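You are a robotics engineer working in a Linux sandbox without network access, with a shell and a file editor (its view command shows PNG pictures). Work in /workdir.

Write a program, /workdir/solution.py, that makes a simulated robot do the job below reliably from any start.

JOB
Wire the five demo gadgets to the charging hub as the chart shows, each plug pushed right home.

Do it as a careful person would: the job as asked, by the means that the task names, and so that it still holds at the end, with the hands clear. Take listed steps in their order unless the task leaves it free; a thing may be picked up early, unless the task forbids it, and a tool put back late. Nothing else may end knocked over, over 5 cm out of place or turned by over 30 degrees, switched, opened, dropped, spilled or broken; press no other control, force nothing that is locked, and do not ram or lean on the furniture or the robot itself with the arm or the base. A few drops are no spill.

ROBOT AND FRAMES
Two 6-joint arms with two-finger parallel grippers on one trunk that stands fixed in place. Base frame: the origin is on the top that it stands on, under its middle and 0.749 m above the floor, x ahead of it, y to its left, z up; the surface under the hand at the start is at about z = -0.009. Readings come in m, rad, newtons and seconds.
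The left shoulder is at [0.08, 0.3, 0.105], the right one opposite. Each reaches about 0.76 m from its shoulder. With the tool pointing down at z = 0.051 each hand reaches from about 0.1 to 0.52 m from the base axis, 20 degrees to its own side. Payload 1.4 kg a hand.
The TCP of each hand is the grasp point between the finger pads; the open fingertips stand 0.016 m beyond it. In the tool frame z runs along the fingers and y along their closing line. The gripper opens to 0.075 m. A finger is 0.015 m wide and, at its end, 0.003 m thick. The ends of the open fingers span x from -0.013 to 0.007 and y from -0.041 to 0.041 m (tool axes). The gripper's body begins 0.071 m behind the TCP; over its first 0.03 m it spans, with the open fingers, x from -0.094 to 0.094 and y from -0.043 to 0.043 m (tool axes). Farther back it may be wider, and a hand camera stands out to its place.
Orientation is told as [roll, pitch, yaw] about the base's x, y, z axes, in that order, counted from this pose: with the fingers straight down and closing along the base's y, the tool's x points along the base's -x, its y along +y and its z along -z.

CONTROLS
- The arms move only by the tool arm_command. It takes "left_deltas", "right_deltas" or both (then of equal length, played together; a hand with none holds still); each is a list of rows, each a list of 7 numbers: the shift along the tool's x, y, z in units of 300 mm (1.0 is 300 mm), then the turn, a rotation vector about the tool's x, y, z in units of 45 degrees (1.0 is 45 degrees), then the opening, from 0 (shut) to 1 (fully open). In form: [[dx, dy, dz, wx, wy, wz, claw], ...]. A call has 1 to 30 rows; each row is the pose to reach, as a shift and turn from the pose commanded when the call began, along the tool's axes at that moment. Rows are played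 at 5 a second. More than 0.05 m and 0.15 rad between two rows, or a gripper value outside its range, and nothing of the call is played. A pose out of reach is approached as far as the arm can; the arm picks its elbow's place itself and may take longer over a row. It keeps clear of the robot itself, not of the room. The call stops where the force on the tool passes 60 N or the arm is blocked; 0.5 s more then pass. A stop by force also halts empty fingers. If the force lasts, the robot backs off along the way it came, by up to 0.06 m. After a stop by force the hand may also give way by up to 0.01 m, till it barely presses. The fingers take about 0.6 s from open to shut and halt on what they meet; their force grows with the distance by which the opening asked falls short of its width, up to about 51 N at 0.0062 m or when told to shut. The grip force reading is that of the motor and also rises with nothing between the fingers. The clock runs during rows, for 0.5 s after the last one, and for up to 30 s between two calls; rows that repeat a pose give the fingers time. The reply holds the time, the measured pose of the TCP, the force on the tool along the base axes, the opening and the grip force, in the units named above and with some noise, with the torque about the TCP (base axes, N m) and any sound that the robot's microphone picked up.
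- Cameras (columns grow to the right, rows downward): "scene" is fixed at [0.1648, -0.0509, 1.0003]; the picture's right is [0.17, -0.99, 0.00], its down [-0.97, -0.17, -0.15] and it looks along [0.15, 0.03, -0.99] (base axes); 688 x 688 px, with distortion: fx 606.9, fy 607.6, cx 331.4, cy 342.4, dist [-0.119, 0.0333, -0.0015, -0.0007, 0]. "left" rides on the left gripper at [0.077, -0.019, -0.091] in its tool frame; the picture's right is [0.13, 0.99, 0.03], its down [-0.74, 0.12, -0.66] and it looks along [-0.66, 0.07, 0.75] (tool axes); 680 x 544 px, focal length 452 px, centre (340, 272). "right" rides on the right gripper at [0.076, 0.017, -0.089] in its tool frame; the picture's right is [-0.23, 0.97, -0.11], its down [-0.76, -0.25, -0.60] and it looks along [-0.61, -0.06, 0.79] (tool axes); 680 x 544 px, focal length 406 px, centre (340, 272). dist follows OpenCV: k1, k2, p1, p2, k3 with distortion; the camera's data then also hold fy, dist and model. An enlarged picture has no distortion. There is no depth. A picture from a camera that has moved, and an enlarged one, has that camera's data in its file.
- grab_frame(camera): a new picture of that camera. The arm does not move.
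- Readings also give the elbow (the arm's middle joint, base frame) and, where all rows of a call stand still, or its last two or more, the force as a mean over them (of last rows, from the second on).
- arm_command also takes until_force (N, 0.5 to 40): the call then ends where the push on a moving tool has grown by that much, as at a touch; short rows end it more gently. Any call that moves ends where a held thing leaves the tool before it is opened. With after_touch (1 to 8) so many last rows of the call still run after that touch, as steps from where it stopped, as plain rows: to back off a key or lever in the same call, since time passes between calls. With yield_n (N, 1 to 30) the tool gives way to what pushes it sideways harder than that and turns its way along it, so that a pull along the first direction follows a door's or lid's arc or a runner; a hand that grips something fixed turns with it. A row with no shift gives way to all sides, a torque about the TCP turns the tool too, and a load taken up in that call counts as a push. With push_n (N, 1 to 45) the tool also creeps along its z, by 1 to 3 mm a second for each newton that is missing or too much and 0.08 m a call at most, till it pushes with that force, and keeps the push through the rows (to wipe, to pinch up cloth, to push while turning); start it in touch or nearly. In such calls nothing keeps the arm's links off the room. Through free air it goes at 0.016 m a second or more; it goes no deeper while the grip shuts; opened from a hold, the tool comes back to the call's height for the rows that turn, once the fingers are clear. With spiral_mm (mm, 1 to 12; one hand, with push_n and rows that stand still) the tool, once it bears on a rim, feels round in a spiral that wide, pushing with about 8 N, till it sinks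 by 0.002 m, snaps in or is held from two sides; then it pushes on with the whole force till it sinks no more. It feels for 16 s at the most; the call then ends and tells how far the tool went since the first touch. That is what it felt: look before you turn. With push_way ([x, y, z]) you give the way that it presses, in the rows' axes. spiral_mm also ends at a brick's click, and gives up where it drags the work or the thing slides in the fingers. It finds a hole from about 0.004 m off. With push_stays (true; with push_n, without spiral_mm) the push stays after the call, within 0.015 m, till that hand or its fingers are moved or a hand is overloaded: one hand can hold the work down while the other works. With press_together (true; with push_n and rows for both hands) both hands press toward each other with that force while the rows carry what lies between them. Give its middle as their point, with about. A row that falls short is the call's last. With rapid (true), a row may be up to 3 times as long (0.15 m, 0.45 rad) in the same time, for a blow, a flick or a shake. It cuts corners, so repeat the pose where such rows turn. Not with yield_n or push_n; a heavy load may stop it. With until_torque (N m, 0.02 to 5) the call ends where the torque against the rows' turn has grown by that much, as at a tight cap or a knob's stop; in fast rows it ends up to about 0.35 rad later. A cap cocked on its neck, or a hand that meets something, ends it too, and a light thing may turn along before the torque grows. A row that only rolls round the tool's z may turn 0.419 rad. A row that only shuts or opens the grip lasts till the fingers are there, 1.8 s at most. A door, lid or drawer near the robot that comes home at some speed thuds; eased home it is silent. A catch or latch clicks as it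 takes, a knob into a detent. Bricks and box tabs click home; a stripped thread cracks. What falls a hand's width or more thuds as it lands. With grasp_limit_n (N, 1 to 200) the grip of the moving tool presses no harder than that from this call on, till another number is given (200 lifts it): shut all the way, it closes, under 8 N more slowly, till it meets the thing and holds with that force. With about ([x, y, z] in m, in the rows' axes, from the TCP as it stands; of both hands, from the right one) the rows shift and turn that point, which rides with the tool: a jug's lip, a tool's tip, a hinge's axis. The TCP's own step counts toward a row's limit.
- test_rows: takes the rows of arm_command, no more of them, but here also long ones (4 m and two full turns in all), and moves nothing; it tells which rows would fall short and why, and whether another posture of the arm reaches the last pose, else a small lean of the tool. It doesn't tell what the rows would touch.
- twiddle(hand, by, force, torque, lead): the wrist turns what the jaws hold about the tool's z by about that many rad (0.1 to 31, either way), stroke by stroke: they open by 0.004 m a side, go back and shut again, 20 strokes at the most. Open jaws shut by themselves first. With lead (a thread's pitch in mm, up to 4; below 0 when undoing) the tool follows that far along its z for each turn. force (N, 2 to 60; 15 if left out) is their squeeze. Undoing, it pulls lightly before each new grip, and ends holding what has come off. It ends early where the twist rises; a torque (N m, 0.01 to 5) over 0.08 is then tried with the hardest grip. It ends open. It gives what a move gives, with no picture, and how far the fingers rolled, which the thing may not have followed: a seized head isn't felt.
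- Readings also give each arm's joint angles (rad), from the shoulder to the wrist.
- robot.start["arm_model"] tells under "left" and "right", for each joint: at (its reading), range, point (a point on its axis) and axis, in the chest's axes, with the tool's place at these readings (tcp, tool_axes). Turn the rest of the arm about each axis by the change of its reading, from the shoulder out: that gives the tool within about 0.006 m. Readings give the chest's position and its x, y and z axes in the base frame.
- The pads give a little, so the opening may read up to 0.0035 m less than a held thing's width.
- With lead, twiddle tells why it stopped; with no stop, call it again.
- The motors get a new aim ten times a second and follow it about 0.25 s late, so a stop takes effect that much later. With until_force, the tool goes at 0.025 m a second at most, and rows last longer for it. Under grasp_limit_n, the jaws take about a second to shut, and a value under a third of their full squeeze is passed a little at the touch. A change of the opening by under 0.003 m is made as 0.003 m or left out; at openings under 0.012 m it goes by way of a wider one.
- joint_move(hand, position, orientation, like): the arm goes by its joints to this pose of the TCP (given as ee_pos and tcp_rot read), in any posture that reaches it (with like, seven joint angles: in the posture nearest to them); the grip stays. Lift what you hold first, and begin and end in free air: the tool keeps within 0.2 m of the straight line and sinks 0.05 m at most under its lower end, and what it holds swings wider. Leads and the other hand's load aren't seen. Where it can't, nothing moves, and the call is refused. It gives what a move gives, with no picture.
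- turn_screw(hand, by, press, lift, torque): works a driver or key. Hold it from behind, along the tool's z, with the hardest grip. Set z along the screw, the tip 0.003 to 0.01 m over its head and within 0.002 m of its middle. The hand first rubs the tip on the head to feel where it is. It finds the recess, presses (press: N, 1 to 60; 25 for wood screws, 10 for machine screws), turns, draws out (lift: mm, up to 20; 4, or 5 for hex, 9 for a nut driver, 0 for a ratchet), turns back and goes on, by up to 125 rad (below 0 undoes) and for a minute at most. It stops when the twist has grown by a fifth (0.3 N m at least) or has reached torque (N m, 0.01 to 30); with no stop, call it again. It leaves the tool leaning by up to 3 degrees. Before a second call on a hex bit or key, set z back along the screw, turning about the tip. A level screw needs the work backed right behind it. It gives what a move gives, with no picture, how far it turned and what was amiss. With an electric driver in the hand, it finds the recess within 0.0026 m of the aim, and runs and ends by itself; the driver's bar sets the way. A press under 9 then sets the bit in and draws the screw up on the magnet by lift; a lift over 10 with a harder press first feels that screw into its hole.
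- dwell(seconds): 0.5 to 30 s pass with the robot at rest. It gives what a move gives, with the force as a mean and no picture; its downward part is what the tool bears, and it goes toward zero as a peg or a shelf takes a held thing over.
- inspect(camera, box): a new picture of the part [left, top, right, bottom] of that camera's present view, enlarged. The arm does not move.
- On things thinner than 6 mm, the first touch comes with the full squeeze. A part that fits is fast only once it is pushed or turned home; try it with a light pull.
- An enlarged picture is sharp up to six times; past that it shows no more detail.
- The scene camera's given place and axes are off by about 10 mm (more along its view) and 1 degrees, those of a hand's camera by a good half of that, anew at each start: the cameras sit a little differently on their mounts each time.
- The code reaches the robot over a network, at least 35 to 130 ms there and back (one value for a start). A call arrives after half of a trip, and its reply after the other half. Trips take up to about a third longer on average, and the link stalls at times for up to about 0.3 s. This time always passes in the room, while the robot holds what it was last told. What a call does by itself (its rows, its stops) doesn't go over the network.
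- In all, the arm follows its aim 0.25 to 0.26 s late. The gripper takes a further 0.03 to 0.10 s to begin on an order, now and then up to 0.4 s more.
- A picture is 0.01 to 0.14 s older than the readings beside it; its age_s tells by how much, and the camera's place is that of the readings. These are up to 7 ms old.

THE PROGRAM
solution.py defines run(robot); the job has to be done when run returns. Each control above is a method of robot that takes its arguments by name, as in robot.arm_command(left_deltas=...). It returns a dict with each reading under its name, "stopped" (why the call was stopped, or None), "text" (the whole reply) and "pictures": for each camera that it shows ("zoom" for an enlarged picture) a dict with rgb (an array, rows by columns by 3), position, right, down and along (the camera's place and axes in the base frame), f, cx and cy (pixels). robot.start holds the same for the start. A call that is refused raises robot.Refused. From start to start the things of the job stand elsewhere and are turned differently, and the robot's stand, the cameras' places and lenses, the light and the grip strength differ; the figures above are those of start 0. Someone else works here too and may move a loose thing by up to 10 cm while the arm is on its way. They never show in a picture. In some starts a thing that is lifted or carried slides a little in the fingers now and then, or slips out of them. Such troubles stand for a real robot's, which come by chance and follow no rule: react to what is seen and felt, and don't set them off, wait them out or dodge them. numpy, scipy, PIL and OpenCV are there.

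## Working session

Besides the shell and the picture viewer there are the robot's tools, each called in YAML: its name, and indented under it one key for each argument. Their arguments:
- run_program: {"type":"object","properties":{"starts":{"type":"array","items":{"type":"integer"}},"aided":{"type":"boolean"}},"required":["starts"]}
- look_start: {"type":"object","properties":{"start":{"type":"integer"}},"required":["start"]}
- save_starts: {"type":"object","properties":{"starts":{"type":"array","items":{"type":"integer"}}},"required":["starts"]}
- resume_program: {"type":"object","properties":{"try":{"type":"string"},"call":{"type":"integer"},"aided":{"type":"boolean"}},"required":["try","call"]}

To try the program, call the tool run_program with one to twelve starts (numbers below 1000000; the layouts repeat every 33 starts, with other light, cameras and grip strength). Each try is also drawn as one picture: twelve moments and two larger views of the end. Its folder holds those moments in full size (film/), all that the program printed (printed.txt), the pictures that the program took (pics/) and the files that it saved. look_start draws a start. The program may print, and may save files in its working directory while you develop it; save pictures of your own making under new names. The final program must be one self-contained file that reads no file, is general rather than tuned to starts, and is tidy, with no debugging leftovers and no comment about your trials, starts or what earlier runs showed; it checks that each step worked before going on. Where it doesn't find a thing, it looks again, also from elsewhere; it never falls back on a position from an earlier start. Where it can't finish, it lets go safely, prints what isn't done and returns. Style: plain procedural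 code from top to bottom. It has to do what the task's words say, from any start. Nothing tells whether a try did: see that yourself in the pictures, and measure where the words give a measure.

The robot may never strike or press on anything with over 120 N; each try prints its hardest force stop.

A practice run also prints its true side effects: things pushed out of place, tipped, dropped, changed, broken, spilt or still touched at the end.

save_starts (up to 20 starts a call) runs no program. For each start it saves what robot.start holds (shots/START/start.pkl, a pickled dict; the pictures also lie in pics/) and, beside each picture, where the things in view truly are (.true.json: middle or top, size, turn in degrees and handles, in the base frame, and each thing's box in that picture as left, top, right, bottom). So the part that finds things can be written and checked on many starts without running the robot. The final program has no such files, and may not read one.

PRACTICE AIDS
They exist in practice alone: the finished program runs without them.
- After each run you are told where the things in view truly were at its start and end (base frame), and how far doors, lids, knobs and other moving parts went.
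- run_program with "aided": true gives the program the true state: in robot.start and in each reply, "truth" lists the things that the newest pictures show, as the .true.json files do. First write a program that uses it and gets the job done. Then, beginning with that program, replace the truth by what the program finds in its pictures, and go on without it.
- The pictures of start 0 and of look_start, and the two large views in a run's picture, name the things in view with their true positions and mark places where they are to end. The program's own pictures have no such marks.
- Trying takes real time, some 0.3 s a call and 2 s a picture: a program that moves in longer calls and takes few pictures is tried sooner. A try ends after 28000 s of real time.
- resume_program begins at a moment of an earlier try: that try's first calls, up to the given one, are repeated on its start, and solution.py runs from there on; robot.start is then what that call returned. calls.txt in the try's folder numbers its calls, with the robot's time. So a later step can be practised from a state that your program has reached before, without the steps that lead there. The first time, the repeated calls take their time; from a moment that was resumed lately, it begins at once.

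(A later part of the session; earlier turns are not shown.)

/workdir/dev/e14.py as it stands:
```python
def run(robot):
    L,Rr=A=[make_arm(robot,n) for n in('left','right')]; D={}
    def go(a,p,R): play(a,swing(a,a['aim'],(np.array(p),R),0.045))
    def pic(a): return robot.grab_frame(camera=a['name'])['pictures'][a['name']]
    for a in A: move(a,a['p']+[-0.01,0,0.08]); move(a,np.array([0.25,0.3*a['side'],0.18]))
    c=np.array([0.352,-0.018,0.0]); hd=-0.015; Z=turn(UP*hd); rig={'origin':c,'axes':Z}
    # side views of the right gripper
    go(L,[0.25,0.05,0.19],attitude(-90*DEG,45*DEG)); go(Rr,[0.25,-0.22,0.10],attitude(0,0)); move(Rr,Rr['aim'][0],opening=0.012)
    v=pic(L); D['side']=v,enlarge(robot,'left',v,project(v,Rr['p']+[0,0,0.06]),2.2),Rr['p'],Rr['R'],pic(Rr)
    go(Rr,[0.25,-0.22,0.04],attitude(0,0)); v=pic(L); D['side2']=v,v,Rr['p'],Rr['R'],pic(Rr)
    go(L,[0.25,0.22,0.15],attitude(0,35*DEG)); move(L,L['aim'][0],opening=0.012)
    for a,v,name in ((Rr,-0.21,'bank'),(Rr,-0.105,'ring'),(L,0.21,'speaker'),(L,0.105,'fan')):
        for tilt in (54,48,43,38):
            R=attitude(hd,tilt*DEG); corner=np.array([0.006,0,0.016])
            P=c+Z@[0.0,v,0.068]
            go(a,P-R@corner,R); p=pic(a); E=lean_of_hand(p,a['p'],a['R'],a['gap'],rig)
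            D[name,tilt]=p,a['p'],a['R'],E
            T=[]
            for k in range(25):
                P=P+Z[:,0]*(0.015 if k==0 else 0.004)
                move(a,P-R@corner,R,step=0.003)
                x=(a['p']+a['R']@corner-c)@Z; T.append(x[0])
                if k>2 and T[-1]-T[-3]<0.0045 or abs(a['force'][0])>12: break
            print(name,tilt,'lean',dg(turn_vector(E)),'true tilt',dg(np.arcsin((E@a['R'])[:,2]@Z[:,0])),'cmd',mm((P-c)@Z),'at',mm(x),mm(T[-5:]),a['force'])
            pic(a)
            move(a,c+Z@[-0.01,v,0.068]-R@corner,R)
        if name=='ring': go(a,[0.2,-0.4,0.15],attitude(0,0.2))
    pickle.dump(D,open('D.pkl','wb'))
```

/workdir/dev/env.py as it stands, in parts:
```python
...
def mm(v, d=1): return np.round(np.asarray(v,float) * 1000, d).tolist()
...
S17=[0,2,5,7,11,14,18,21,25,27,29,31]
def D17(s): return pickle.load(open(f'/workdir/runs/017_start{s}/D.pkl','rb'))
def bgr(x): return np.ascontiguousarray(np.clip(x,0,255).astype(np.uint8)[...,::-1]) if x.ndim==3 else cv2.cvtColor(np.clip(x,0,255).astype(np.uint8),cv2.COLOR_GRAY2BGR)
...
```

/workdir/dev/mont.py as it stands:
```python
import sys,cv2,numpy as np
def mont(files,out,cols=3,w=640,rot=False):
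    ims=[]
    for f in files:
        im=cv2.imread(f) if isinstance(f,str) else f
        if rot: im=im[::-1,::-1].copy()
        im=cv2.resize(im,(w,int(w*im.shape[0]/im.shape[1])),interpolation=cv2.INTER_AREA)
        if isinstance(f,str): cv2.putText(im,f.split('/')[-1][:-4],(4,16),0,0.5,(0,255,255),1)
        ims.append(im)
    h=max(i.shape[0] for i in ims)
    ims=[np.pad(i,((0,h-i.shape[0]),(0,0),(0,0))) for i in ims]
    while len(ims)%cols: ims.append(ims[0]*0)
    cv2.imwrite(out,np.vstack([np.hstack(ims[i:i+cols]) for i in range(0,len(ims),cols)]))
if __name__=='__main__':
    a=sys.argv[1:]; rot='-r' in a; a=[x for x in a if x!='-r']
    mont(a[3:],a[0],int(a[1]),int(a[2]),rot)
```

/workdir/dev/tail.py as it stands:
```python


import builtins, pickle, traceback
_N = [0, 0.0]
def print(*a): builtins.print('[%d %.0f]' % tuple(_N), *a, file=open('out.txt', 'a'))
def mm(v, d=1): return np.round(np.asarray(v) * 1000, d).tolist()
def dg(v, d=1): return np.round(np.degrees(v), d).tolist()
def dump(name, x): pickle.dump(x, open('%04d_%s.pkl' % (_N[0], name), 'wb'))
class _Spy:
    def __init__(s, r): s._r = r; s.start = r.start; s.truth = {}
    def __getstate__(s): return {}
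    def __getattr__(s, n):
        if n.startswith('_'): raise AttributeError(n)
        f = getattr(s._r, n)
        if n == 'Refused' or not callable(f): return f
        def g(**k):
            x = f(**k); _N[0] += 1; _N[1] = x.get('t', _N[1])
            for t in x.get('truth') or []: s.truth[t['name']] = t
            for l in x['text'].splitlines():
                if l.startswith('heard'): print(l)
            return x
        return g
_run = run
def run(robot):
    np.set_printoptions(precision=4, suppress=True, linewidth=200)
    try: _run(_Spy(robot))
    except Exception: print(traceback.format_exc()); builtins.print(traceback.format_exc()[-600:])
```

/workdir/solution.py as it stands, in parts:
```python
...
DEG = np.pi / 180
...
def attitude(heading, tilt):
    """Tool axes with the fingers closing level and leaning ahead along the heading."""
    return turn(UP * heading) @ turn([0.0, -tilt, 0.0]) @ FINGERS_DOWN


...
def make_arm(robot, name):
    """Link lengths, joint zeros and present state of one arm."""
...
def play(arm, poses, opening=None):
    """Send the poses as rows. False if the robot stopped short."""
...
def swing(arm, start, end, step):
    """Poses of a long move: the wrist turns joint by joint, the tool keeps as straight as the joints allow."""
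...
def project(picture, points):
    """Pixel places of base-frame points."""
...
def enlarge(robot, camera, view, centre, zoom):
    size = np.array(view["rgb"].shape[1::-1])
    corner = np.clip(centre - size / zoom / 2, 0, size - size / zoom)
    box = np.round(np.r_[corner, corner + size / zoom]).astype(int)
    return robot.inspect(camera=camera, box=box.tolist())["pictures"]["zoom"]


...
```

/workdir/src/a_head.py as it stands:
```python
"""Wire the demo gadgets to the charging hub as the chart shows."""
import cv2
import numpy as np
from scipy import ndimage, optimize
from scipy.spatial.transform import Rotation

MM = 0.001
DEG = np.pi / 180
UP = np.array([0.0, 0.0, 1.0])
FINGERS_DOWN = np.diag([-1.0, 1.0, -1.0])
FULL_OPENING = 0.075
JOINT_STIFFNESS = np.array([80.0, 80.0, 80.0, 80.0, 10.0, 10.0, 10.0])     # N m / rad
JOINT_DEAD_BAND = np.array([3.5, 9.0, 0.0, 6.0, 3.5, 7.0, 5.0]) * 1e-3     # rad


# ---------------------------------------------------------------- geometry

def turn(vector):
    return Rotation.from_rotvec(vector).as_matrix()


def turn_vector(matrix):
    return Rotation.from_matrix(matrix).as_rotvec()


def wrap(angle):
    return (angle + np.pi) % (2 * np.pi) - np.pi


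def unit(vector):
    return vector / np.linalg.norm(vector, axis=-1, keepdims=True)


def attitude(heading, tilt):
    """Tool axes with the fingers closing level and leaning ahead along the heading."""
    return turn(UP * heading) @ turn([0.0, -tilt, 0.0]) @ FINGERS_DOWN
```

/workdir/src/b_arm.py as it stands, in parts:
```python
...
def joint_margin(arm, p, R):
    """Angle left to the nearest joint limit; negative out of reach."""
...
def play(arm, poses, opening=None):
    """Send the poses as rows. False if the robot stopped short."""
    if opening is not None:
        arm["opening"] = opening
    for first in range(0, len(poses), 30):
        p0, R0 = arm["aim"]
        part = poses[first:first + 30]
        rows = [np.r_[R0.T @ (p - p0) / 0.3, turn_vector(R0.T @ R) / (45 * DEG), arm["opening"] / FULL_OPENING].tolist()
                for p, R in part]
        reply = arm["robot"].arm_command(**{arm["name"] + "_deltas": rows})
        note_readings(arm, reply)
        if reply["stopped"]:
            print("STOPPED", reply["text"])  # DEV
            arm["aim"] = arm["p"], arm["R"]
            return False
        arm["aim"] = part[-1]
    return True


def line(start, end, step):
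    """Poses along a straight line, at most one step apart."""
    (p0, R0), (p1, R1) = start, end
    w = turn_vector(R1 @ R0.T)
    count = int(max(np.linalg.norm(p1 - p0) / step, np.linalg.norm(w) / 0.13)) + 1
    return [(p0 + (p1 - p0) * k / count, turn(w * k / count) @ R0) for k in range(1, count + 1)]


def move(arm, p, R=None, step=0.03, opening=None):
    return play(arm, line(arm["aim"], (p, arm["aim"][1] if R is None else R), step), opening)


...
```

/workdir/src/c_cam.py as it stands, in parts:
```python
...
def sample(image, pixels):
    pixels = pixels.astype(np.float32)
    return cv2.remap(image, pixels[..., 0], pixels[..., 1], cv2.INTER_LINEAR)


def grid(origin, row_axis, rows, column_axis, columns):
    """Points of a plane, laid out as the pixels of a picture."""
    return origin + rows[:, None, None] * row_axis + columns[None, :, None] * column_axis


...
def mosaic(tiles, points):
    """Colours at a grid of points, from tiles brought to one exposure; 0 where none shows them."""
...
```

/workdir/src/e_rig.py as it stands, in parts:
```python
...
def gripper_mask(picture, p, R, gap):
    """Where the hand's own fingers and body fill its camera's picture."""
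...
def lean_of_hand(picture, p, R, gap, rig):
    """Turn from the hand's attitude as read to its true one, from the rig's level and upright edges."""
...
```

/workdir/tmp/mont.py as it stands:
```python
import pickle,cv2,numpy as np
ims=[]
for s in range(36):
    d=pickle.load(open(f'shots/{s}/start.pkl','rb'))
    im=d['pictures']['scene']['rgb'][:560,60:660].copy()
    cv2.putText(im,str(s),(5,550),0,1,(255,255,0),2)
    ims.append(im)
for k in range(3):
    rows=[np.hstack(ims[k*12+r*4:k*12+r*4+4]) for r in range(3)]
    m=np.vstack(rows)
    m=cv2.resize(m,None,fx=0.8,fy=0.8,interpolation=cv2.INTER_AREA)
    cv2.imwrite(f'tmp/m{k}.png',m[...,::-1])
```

```bash
cd /workdir && python3 - <<'EOF'
import re
s=open('src/b_arm.py').read()
s=s.replace('''        reply = arm["robot"].arm_command(''','''        if min(joint_margin(arm, *pose) for pose in part) < 0: print("OUT OF REACH", arm["name"], [round(joint_margin(arm, *pose), 2) for pose in part], part[-1])  # DEV
        reply = arm["robot"].arm_command(''')
open('src/b_arm.py','w').write(s)
s=open('dev/e14.py').read()
s=s.replace("move(a,a['p']+[-0.01,0,0.08]); move(a,np.array([0.25,0.3*a['side'],0.18]))","move(a,np.array([0.25,a['p'][1],0.17]),attitude(0,15*DEG))")
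i=s.index("    # side views"); j=s.index("    go(L,[0.25,0.22")
s=s[:i]+"    move(Rr,Rr['aim'][0],opening=0.012)\n"+s[j:]
s=s.replace("(0.015 if k==0 else 0.004)","(0.03 if k==0 else 0.004)")
open('dev/e14.py','w').write(s)
EOF
cat src/*.py dev/e14.py dev/tail.py > solution.py
```

```text
(no output)
```

run_program:
  starts: [18]
  aided: true

```text
start 18: the program ran to its end; ended at 298 s after 301 calls; force stops 0; side effects: none; picture: runs/019_start18/film.png
truly, at the start (base frame, m): yellow lead middle [0.318, 0.07, 0.002]; yellow large plug middle [0.286, 0.239, 0.004], turned 11.0 degrees; yellow round plug middle [0.343, -0.099, 0.005], turned -177.0 degrees; red lead middle [0.166, 0.014, 0.002]; red large plug middle [0.129, 0.179, 0.004], turned 0.0 degrees; red small plug middle [0.154, -0.142, 0.004], turned 148.0 degrees; green lead middle [0.31, -0.095, 0.004]; green large plug middle [0.364, 0.061, 0.005], turned -1.0 degrees; green round plug middle [0.289, -0.243, 0.005], turned -135.0 degrees; blue lead middle [0.365, -0.156, 0.002]; blue large plug middle [0.352, 0.015, 0.004], turned -2.0 degrees; blue small plug middle [0.392, -0.324, 0.004], turned -170.0 degrees; purple lead middle [0.202, 0.076, 0.002]; purple large plug middle [0.248, 0.234, 0.004], turned -13.0 degrees; purple small plug middle [0.249, -0.064, 0.004], turned -130.0 degrees; camera module middle [0.365, -0.43, 0.015], turned -93.0 degrees
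truly, at the end (base frame, m): yellow lead middle [0.318, 0.07, 0.002]; yellow large plug middle [0.286, 0.239, 0.004], turned 11.0 degrees; yellow round plug middle [0.343, -0.099, 0.005], turned -177.0 degrees; red lead middle [0.166, 0.014, 0.002]; red large plug middle [0.129, 0.179, 0.004], turned 0.0 degrees; red small plug middle [0.154, -0.142, 0.004], turned 148.0 degrees; green lead middle [0.31, -0.095, 0.004]; green round plug middle [0.289, -0.243, 0.005], turned -135.0 degrees; blue lead middle [0.365, -0.156, 0.002]; blue small plug middle [0.392, -0.324, 0.004], turned -170.0 degrees; purple lead middle [0.202, 0.076, 0.002]; purple large plug middle [0.248, 0.234, 0.004], turned -13.0 degrees; purple small plug middle [0.249, -0.064, 0.004], turned -130.0 degrees; front cover middle [0.261, -0.436, 0.009], turned -70.0 degrees; chassis middle [0.222, -0.536, 0.011], turned -91.0 degrees; camera module middle [0.365, -0.43, 0.015], turned -93.0 degrees
```

```bash
cd /workdir && cat runs/019*/out.txt | cut -c1-190; python3 - <<'EOF'
exec(open('/workdir/dev/env.py').read())
D=pickle.load(open('runs/019_start18/D.pkl','rb')); ims=[]
c=np.array([0.352,-0.018,0.0]); hd=-0.015; Z=turn(UP*hd); rig={'origin':c,'axes':Z}
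for k in [(n,t) for t in (43,48) for n in('bank','ring','speaker','fan')]:
    pic,p,R,E=D[k]; lean_of_hand(pic,p,R,0.012,rig)
    im=bgr(pic['rgb']); m=gripper_mask(pic,p,R,0.012); cv2.drawContours(im,cv2.findContours(m,1,2)[0],-1,(0,255,255),1)
    for e,r in zip(*rig['dbg']): cv2.line(im,*e.astype(int).tolist(),(0,255,0) if r<1.2 else (0,0,255),1)
    ims.append(im)
mont(ims,'tmp/a.png',4,440,True)
EOF
```

```text
[19 22] bank 54 lean [-0.4, -0.7, 2.4] true tilt 53.5 cmd [74.0, -210.0, 68.0] at [65.3, -210.9, 65.2] [53.5, 57.6, 61.9, 65.0, 65.3] [-7.2  0.   2.8]
[35 37] bank 48 lean [-0.4, -0.8, 2.4] true tilt 47.2 cmd [74.0, -210.0, 68.0] at [64.0, -210.5, 65.2] [53.6, 57.7, 61.9, 64.0, 64.0] [-7.2 -1.2  2.2]
[50 52] bank 43 lean [-0.4, -1.0, 2.4] true tilt 42.3 cmd [70.0, -210.0, 68.0] at [57.1, -211.2, 66.1] [49.2, 52.9, 57.5, 58.2, 57.1] [-11.1  -0.2   2.9]
[62 63] bank 38 lean [-0.5, -0.8, 2.3] true tilt 38.2 cmd [58.0, -210.0, 68.0] at [50.6, -211.1, 67.0] [38.0, 42.3, 46.2, 49.8, 50.6] [-7.1  0.2  2.3]
[79 80] ring 54 lean [-0.8, -1.2, 0.9] true tilt 54.4 cmd [78.0, -105.0, 68.0] at [70.1, -107.5, 67.0] [58.4, 62.4, 66.1, 70.0, 70.1] [-5.8 -0.4  3.2]
[96 97] ring 48 lean [-0.6, -1.0, 2.1] true tilt 48.0 cmd [78.0, -105.0, 68.0] at [69.0, -107.6, 67.1] [58.8, 62.5, 67.1, 69.0, 69.0] [-6.2 -1.9  2.6]
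[113 113] ring 43 lean [-0.6, -1.1, 2.1] true tilt 42.6 cmd [78.0, -105.0, 68.0] at [67.9, -107.2, 67.6] [58.2, 62.6, 65.8, 67.8, 67.9] [-4.8 -1.4  1.5]
[129 129] ring 38 lean [-0.7, -1.1, 2.0] true tilt 38.1 cmd [74.0, -105.0, 68.0] at [64.5, -107.1, 69.1] [54.8, 58.7, 63.1, 65.4, 64.5] [-8.6 -1.9  0.9]
[151 152] speaker 54 lean [-3.5, -2.4, 2.6] true tilt 55.3 cmd [94.0, 210.0, 68.0] at [84.4, 210.9, 66.6] [73.7, 77.0, 81.7, 84.4, 84.4] [-7.7  1.1  2.1]
[172 172] speaker 48 lean [-3.3, -2.1, 2.7] true tilt 48.6 cmd [94.0, 210.0, 68.0] at [82.3, 210.2, 67.6] [74.5, 77.7, 81.8, 82.3, 82.3] [-9.2  1.4  3.4]
[192 192] speaker 43 lean [-3.1, -2.2, 3.3] true tilt 44.3 cmd [90.0, 210.0, 68.0] at [80.9, 210.9, 67.4] [69.2, 74.2, 78.2, 81.0, 80.9] [-6.4  2.3  1.5]
[212 211] speaker 38 lean [-2.9, -2.6, 3.0] true tilt 39.1 cmd [90.0, 210.0, 68.0] at [78.7, 210.9, 69.1] [70.8, 73.9, 79.2, 79.4, 78.7] [-9.1  2.3  1.6]
[234 233] fan 54 lean [-4.3, -1.8, 2.7] true tilt 55.4 cmd [98.0, 105.0, 68.0] at [91.1, 106.2, 69.2] [79.1, 82.5, 87.2, 91.1, 91.1] [-4.6  2.2  1.8]
[256 255] fan 48 lean [-4.2, -2.0, 2.6] true tilt 49.0 cmd [98.0, 105.0, 68.0] at [89.2, 106.5, 69.4] [79.9, 83.3, 87.7, 89.2, 89.2] [-5.2  2.4  1.8]
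[278 276] fan 43 lean [-4.0, -2.2, 2.9] true tilt 44.2 cmd [98.0, 105.0, 68.0] at [88.5, 106.2, 70.3] [78.5, 82.9, 87.5, 88.4, 88.5] [-5.4  0.6  1.3]
[299 297] fan 38 lean [-3.9, -2.3, 2.8] true tilt 39.5 cmd [94.0, 105.0, 68.0] at [86.2, 105.9, 70.1] [75.6, 80.1, 84.4, 86.2, 86.2] [-5.   1.3  0.8]
```

View /workdir/tmp/a.png

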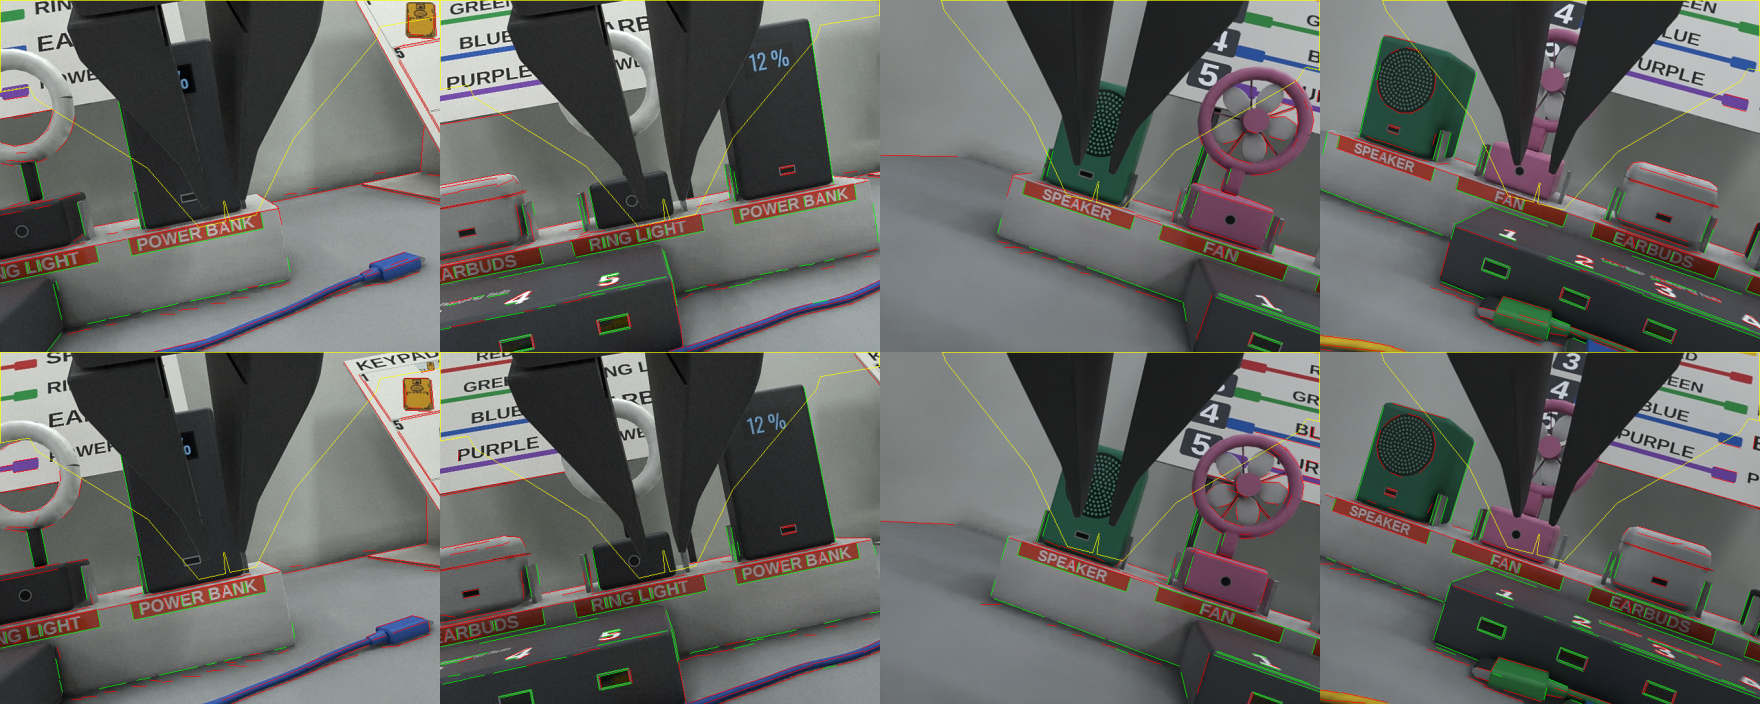

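```bash
cd /workdir
cat > src/d_scene.py <<'EOF'
# ---------------------------------------------------------------- the table, seen from above

def hue_and_saturation(image):
    """Hue in degrees and saturation, with the colour cast of the grey things taken out."""
    image = image.astype(np.float32)
    some = image[::4, ::4].reshape(-1, 3)
    grey = some[(np.ptp(some, axis=1) < 0.27 * some.max(1)) & (some.max(1) > 30) & (some.max(1) < 250)]
    if len(grey):
        image = image / np.median(grey / grey.mean(1, keepdims=True), axis=0)
    hue, saturation, value = cv2.split(cv2.cvtColor(image, cv2.COLOR_RGB2HSV))
    return hue, saturation * value / (value + 12)


def colour_masks(image, hues):
    """For each hue, how surely each pixel has it (0 to 1)."""
    hue, saturation = hue_and_saturation(image)
    vivid = np.clip((saturation - 0.2) / 0.2, 0, 1)
    return np.array([vivid * np.clip((26 - np.abs((hue - h + 180) % 360 - 180)) / 8, 0, 1) for h in hues], np.float32)


def find_hub(tiles):
    """The rig's frame, from the five white digits on the dark hub.

    Its origin is on the table under the middle port; its axes run into the ports, to the left and up.
    """
    points = grid(UP * 0.03, np.eye(3)[0], np.arange(0.55, 0.22, -MM), np.eye(3)[1], np.arange(0.4, -0.4, -MM))
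    grey = mosaic(tiles, points).min(2)
    level = np.median(grey[grey > 0])
    ground = cv2.morphologyEx(cv2.GaussianBlur(grey, (0, 0), 1), cv2.MORPH_OPEN, np.ones((13, 13)))
    marks = cv2.GaussianBlur(np.maximum(grey - ground, 0), (0, 0), 3) / level
    around = (cv2.blur(grey, (27, 27)) * 729 - cv2.blur(grey, (17, 17)) * 289) / 440
    peaks = (marks == cv2.dilate(marks, np.ones((15, 15)))) & (marks > 0.1) & (around < 0.95 * level)
    spots, strength = points[peaks][:, :2], marks[peaks]
    best, row = 0, None
    for a in spots:
        for b in spots:
            for steps, first in ((4, 0), (3, 0), (3, -1)):
                step = (b - a) / steps
                if not (0.035 < np.hypot(*step) < 0.049 and -step[1] > 0.85 * np.hypot(*step)):
                    continue
                apart = np.linalg.norm((a + np.outer(np.arange(5) + first, step))[:, None] - spots, axis=2)
                nearest, found = apart.argmin(1), apart.min(1) < 0.0035
                score = strength[nearest] @ found
                if found.sum() >= 4 and score > best:
                    best, row = score, (np.arange(-2, 3)[found], spots[nearest][found])
    if row is None:
        return None
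    step, centre = np.polyfit(*row, 1)
    heading = np.arctan2(step[0], -step[1])
    axes = turn(UP * heading)
    return {"origin": np.r_[centre, -0.004] - 0.013 * axes[:, 0], "axes": axes, "heading": heading,
            "pitch": np.hypot(*step)}


def table_cells(points):
    """Places of points in the table map, as (column, row)."""
    return (TABLE_MAP[0, 0] - points)[..., 1::-1] / MM


def read_map(layer, points):
    cells = table_cells(points)
    return ndimage.map_coordinates(layer, [cells[..., 1], cells[..., 0]], order=1)


def patch(centre, heading, along, across):
    """Points of a level rectangle; along and across are given in mm."""
    axes = turn(UP * heading)
    return grid(centre, axes[:, 0], np.asarray(along) * MM, axes[:, 1], np.asarray(across) * MM)


def plug_template():
    """Weights that favour a plug's body with the cord behind it and nothing of its colour round it."""
    along, across = np.abs(np.mgrid[0:1, 0:1]) + np.mgrid[-32:21, -14:15]
    across = np.abs(across)
    parts = [((np.abs(along) <= 11) & (across <= 5), 1.0), ((along < -13) & (across <= 1), 0.6),
             ((along > 14) & (across <= 7), -0.6), ((along < -15) & (across >= 5) & (across <= 8), -0.5),
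             ((np.abs(along) <= 11) & (across >= 10), -0.4)]
    return sum(weight * part / part.sum() for part, weight in parts).astype(np.float32)


def match_plug(layer, spot):
    """Score, middle and heading of the plug that best explains the colour round a spot."""
    template, best = plug_template(), (-1, None, None)
    for heading in np.arange(0, 360, 5) * DEG:
        points = patch(spot, heading, np.arange(-40, 29), np.arange(-20, 21))
        scores = cv2.matchTemplate(sample(layer, table_cells(points)), template, cv2.TM_CCORR)
        row, column = np.unravel_index(scores.argmax(), scores.shape)
        if scores[row, column] > best[0]:
            best = scores[row, column], points[row + 32, column + 14], heading
    return best


def measure_plug(own, centre, heading):
    """Middle, heading and width of a plug from the two flanks of its body."""
    along, across = np.arange(-8, 9), np.arange(-11, 11.1, 0.5)
    for _ in range(2):
        cover = read_map(own, patch(centre, heading, along, across)) > 0.5
        widths = cover.sum(1)
        full = widths >= np.percentile(widths, 70) - 2
        middles = cover @ across / np.maximum(widths, 1)
        slope = np.polyfit(along[full], middles[full], 1)[0] if np.ptp(along[full]) > 10 else 0.0
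        centre = patch(centre, heading, [0], [np.median(middles[full] - slope * along[full])])[0, 0]
        heading = wrap(heading + np.clip(slope, -0.15, 0.15))
    return centre, heading, widths[full].mean() * 0.5 * MM


def trace_cord(own, others, start, heading):
    """Points 5 mm apart along a cord, and how many of them show its colour alone."""
    points, seen, hidden = [start], 0, 0
    turns = np.arange(-45, 46, 5) * DEG
    while len(points) < 50 and hidden < 8:
        ways = np.column_stack([np.cos(heading + turns), np.sin(heading + turns), 0 * turns])
        probes = points[-1] + ways[:, None] * (np.arange(3, 12, 2) * MM)[:, None]
        shown, crossed = read_map(own, probes).mean(1), read_map(others, probes).mean(1)
        k = np.argmax(shown + 0.3 * crossed - 0.25 * turns ** 2)
        heading += turns[k]
        points.append(points[-1] + 5 * MM * ways[k])
        hidden = 0 if shown[k] > 0.4 else hidden + (1 if crossed[k] > 0.3 else 3)
        seen += shown[k] > 0.4 and read_map(own, patch(points[-1], heading, [0], [-5, 5])).max() < 0.3
    return np.array(points), seen


def find_plugs(own, others, eye):
    """The plugs of one colour in the table map, the most convincing first."""
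    smooth = cv2.GaussianBlur(own, (0, 0), 4)
    peaks = (smooth == cv2.dilate(smooth, np.ones((13, 13)))) & (smooth > 0.5)
    layer = cv2.GaussianBlur(own + 0.35 * others, (0, 0), 1.5)
    plugs = []
    for spot in TABLE_MAP[peaks][np.argsort(-smooth[peaks])[:16]]:
        score, centre, heading = match_plug(layer, spot)
        if score < 0.9:
            continue
        centre, heading, width = measure_plug(own, centre, heading)
        axes = turn(UP * heading)
        cord, seen = trace_cord(own, others, centre - 0.02 * axes[:, 0], heading + np.pi)
        slant = abs((eye - centre) @ axes[:, 1]) / (eye - centre)[2]
        if seen >= 6:
            plugs.append({"centre": centre, "heading": heading, "width": width - 0.005 * slant, "cord": cord,
                          "score": score + 0.01 * min(seen, 25)})
    plugs.sort(key=lambda plug: -plug["score"])
    return [plug for k, plug in enumerate(plugs)
            if all(np.linalg.norm(plug["centre"] - other["centre"]) > 0.014 for other in plugs[:k])]


def lead_layers(tiles, rig, hues):
    """Table maps of the leads' colours, without the riser and without broad coloured things."""
    image = mosaic(tiles, TABLE_MAP)
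    shares = 255 * image / (image.sum(2, keepdims=True) + 1)
    ground = cv2.medianBlur(shares.astype(np.uint8), 61)
    distinct = np.abs(shares - ground).sum(2) > 20
    in_front = (TABLE_MAP - rig["origin"]) @ rig["axes"][:, 0] < 0.06
    return colour_masks(image, hues) * (distinct & in_front)


EOF
sed -i 's/np.abs(np.mgrid\[0:1, 0:1\]) + //' src/d_scene.py
python3 - <<'EOF'
s=open('/workdir/src/a_head.py').read()
s=s.replace('''# rad

''','''# rad
TABLE_MAP = np.moveaxis(np.mgrid[560:20:-1, 480:-480:-1, 2:3][..., 0], 0, -1) * MM

''',1)
open('/workdir/src/a_head.py','w').write(s)
EOF
python3 - <<'EOF'
exec(open('/workdir/dev/env.py').read())
names=['yellow','red','green','blue','purple']; hues=[46,2,132,220,275]
for s in S17:
    D=D17(s); t0=time.time(); rig=find_hub(D['tiles']); Ls=lead_layers(D['tiles'],rig,hues); T={t['name']:t for t in D['truth']}
    H,Sa=hue_and_saturation(mosaic(D['tiles'],TABLE_MAP))
    out=[];errs=[];hs=[]
    for k,n in enumerate(names):
        ps=find_plugs(Ls[k],Ls.sum(0)-Ls[k],D['tiles'][0]['position']); o=[]
        for p in ps:
            c=[t for m,t in T.items() if m.startswith(n) and 'plug' in m]; t=min(c,key=lambda t:np.linalg.norm(t['centre']-p['centre']))
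            e=(p['centre']-t['centre'])[:2]; errs.append(e)
            o.append('%s%.1f/%.2f/%d'%(t['name'].split()[1][0] if np.linalg.norm(e)<0.05 else 'X',p['width']*1000,p['score'],np.degrees(wrap(p['heading']-np.radians(t['yaw']+90)))))
        out.append(' '.join(sorted(o))); m=Ls[k]>0.9; hs.append(int(np.median((H[m]-hues[k]+180)%360-180)))
    errs=np.array(errs); print(s,'%.1fs'%(time.time()-t0),mm(np.median(errs,0),0),mm(abs(errs-np.median(errs,0)).max(),0),hs,' | '.join(out))
EOF
```

```text
0 1.1s [-6.0, -10.0] 5.0 [-1, 2, 2, 4, -3] l16.2/1.71/1 r12.7/1.65/0 | l15.3/1.66/0 s13.5/1.67/1 | l9.4/1.27/6 r11.2/1.62/0 | l15.6/1.65/1 s13.4/1.66/2 | l15.2/1.67/0 s13.0/1.65/1
2 0.8s [4.0, -3.0] 4.0 [0, -2, 0, 1, -3] l15.8/1.71/0 r12.4/1.72/0 | l15.0/1.66/0 s12.6/1.69/0 | l14.4/1.64/1 r10.8/1.62/0 | l14.8/1.65/0 s12.8/1.70/0 | l14.5/1.67/0 s12.4/1.65/0
5 0.8s [11.0, 2.0] 4.0 [0, 0, 3, 3, -3] l15.6/1.70/2 r12.5/1.64/0 | l15.2/1.68/0 s13.2/1.48/1 | l14.6/1.66/0 r11.1/1.61/0 | l15.3/1.68/0 s12.7/1.64/0 | l15.0/1.62/1 s12.2/1.58/0
7 1.0s [-5.0, 29.0] 4.0 [-5, -2, 0, 1, -5] l15.9/1.71/0 r12.7/1.68/0 | l16.1/1.68/0 s13.2/1.66/0 | l14.9/1.55/0 r11.5/1.65/-1 | l15.6/1.68/-1 s12.9/1.68/0 | l15.1/1.67/0 s12.5/1.65/-1
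11 1.1s [25.0, 29.0] 8.0 [-5, -7, -5, 0, -7] l16.6/1.69/0 r12.7/1.72/0 | l16.0/1.67/0 s13.4/1.69/1 | l15.4/1.65/0 r10.5/1.61/1 | l16.2/1.68/1 s12.9/1.68/-1 | l15.9/1.67/0 s12.8/1.65/2
14 1.0s [7.0, -2.0] 7.0 [-1, 2, 2, 4, -2] l16.0/1.71/-1 r13.7/1.69/-1 | l15.6/1.70/0 s13.0/1.68/-1 | l14.4/1.57/-3 r11.8/1.67/-1 | l15.5/1.67/-1 s12.6/1.68/0 | l14.5/1.67/-2 s12.5/1.67/0
18 1.0s [-17.0, -14.0] 5.0 [-9, -5, -3, 0, -7] l17.3/1.69/0 r12.2/1.65/0 | l17.5/1.70/1 s13.2/1.68/0 | l16.4/1.73/0 r10.0/1.57/0 | l15.9/1.62/0 s12.9/1.70/0 | l16.2/1.67/0 s12.9/1.65/0
21 1.0s [9.0, 4.0] 5.0 [-2, 3, 0, 2, -4] l17.4/1.70/-1 r13.9/1.61/-4 | l17.1/1.68/-1 s13.3/1.67/0 | l15.9/1.65/0 r11.8/1.63/0 | l16.3/1.70/-2 s13.2/1.69/-1 | l16.2/1.67/0 s12.6/1.67/0
25 0.9s [2.0, 6.0] 13.0 [-6, 1, 0, 3, -3] l15.9/1.70/0 r13.4/1.70/0 | l15.0/1.68/0 s12.9/1.69/0 | l14.6/1.64/1 r11.3/1.65/0 | l15.1/1.70/0 s12.9/1.70/0 | l14.7/1.68/0 s13.8/1.72/1
27 1.3s [5.0, 6.0] 90.0 [-2, -5, -3, -6, -5] l15.9/1.72/-1 r11.9/1.72/1 | l12.5/1.40/-6 s12.5/1.70/-2 | l14.6/1.66/0 r10.5/1.60/-1 | X17.0/1.29/-157 X8.5/1.13/141 l16.9/1.52/0 s12.6/1.70/-1 | l15.0/1.68/0 s12.3/1.68/0
29 1.2s [5.0, -1.0] 210.0 [-5, -4, -3, 0, -5] l16.8/1.69/0 r13.3/1.72/0 | l16.2/1.69/1 s12.9/1.68/0 | l15.3/1.60/0 r11.6/1.64/0 | X16.5/0.98/175 l16.0/1.68/0 s12.8/1.70/0 | l15.6/1.67/0 s12.7/1.66/0
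31 1.2s [25.0, 8.0] 2.0 [-2, 4, 4, 6, 0] l16.8/1.69/0 r13.3/1.70/0 | l16.3/1.71/0 s12.9/1.67/0 | l15.5/1.69/0 r11.9/1.67/-1 | l15.8/1.69/0 s12.7/1.69/0 | l15.3/1.68/0 s12.3/1.67/-1
```

```bash
cd /workdir && cat > dev/e15.py <<'EOF'
def run(robot):
    L,Rr=A=[make_arm(robot,n) for n in('left','right')]; D={}
    def go(a,p,R,o=None): play(a,swing(a,a['aim'],(np.array(p),R),0.045),o)
    def pic(a): return robot.grab_frame(camera=a['name'])['pictures'][a['name']]
    park=lambda a:(np.array([0.17,0.5*a['side'],0.15]),attitude(0.5*a['side'],0.2))
    T={t['name']:t for t in robot.start['truth']}
    for a in A: move(a,np.array([0.25,a['p'][1],0.17]),attitude(0,15*DEG))
    for a in A:
        go(a,[0.2,0.08*a['side'],0.11],attitude(-90*DEG*a['side'],5*DEG),0.04); v=pic(a)
        for o in (0.04,0.02):
            play(a,[a['aim']]*3,o)
            D['f',a['name'],o]=enlarge(robot,a['name'],v,project(v,a['p']+a['R']@[0.006,0,0.010]),2),a['p'],a['R'],a['gap']
        go(a,*park(a),0.075)
    for n,hue in (('yellow large plug',44),('purple small plug',272),('green round plug',130)):
        t=T[n]; c=np.array(t['centre']); h=np.radians(t['yaw']+90)
        for dh,tilt,z in ((90,0,0.05),(90,32,0.045),(0,0,0.05),(0,38,0.04),(180,30,0.045)):
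            opts=[(joint_margin(a,c+UP*z,attitude(h+s*dh*DEG,tilt*DEG))+0.01*s,a,attitude(h+s*dh*DEG,tilt*DEG)) for a in A for s in(1,-1)]
            m,a,R=max(opts,key=lambda o:o[0])
            if m<0.1: print(n,dh,'no'); continue
            o=A[a is L]
            if np.linalg.norm(o['aim'][0]-park(o)[0])>0.01: go(o,*park(o))
            go(a,c+UP*0.09,R); move(a,c+UP*z); v=pic(a)
            g=cv2.GaussianBlur(colour_masks(v['rgb'],[hue])[0],(0,0),14); yy,xx=np.indices(g.shape); u=project(v,c); g*=np.hypot(xx-u[0],yy-u[1])<130
            u=np.array(np.unravel_index(g.argmax(),g.shape))[::-1]
            D[n,dh,tilt]=enlarge(robot,a['name'],v,u,3.3 if dh==90 or tilt==0 else 6),a['p'],a['R'],t
            move(a,c+UP*0.09)
    pickle.dump(D,open('D.pkl','wb'))
EOF
cat src/*.py dev/e15.py dev/tail.py > solution.py; python3 - <<'EOF'
import json,numpy as np
for k in('large','small','round'):
    v=[]
    for i in range(40):
        T=json.load(open(f'/workdir/shots/{i}/pics/000_scene.true.json')); T=T if isinstance(T,list) else T.get('things',T)
        v+= [t['size'] for t in T if k+' plug' in t['name']][:1]
    v=np.array(v)*1000; print(k,v.mean(0),v.min(0),v.max(0),v[18])
EOF
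```

```text
large [15.55   8.    43.825] [15.  8. 42.] [16.  8. 46.] [16.  8. 46.]
small [13.  8. 44.] [13.  8. 44.] [13.  8. 44.] [13.  8. 44.]
round [11.325 11.325 47.175] [10. 10. 43.] [12. 12. 50.] [11. 11. 45.]
```

run_program:
  starts: [18]
  aided: true

```text
start 18: the program ran to its end; ended at 108 s after 91 calls; force stops 0; side effects: none; picture: runs/020_start18/film.png
truly, at the start (base frame, m): yellow lead middle [0.318, 0.07, 0.002]; yellow large plug middle [0.286, 0.239, 0.004], turned 11.0 degrees; yellow round plug middle [0.343, -0.099, 0.005], turned -177.0 degrees; red lead middle [0.166, 0.014, 0.002]; red large plug middle [0.129, 0.179, 0.004], turned 0.0 degrees; red small plug middle [0.154, -0.142, 0.004], turned 148.0 degrees; green lead middle [0.31, -0.095, 0.004]; green large plug middle [0.364, 0.061, 0.005], turned -1.0 degrees; green round plug middle [0.289, -0.243, 0.005], turned -135.0 degrees; blue lead middle [0.365, -0.156, 0.002]; blue large plug middle [0.352, 0.015, 0.004], turned -2.0 degrees; blue small plug middle [0.392, -0.324, 0.004], turned -170.0 degrees; purple lead middle [0.202, 0.076, 0.002]; purple large plug middle [0.248, 0.234, 0.004], turned -13.0 degrees; purple small plug middle [0.249, -0.064, 0.004], turned -130.0 degrees; camera module middle [0.365, -0.43, 0.015], turned -93.0 degrees
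truly, at the end (base frame, m): yellow lead middle [0.318, 0.07, 0.002]; yellow large plug middle [0.286, 0.239, 0.004], turned 11.0 degrees; yellow round plug middle [0.343, -0.099, 0.005], turned -177.0 degrees; red lead middle [0.166, 0.014, 0.002]; red large plug middle [0.129, 0.179, 0.004], turned 0.0 degrees; red small plug middle [0.154, -0.142, 0.004], turned 148.0 degrees; green lead middle [0.31, -0.095, 0.004]; green large plug middle [0.364, 0.061, 0.005], turned -1.0 degrees; green round plug middle [0.289, -0.243, 0.005], turned -135.0 degrees; blue lead middle [0.365, -0.156, 0.002]; blue large plug middle [0.352, 0.015, 0.004], turned -2.0 degrees; blue small plug middle [0.392, -0.324, 0.004], turned -170.0 degrees; purple lead middle [0.202, 0.076, 0.002]; purple large plug middle [0.248, 0.234, 0.004], turned -13.0 degrees; purple small plug middle [0.249, -0.064, 0.004], turned -130.0 degrees; front cover middle [0.261, -0.436, 0.009], turned -70.0 degrees
```

```bash
cd /workdir && cat runs/020*/out.txt; python3 dev/mont.py tmp/a.png 5 400 -r $(ls runs/020*/pics/*zoom.png)
```

```text
[32 38] OUT OF REACH right [np.float64(0.26), np.float64(0.25), np.float64(0.24), np.float64(0.26), np.float64(0.31), np.float64(0.38), np.float64(0.46), np.float64(0.55), np.float64(0.65), np.float64(0.73), np.float64(0.79), np.float64(0.84), np.float64(0.87), np.float64(0.86), np.float64(0.81), np.float64(0.53), np.float64(0.02), np.float64(-0.18)] (array([0.286, 0.239, 0.094]), array([[ 0.1504, -0.9816, -0.1175],
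       [-0.7735, -0.1908,  0.6044],
       [-0.6157,  0.    , -0.788 ]]))
[36 43] OUT OF REACH right [np.float64(0.11), np.float64(-0.18)] (array([0.286, 0.239, 0.094]), array([[ 0.1504, -0.9816, -0.1175],
       [-0.7735, -0.1908,  0.6044],
       [-0.6157,  0.    , -0.788 ]]))
[91 108] green round plug 180 no
```

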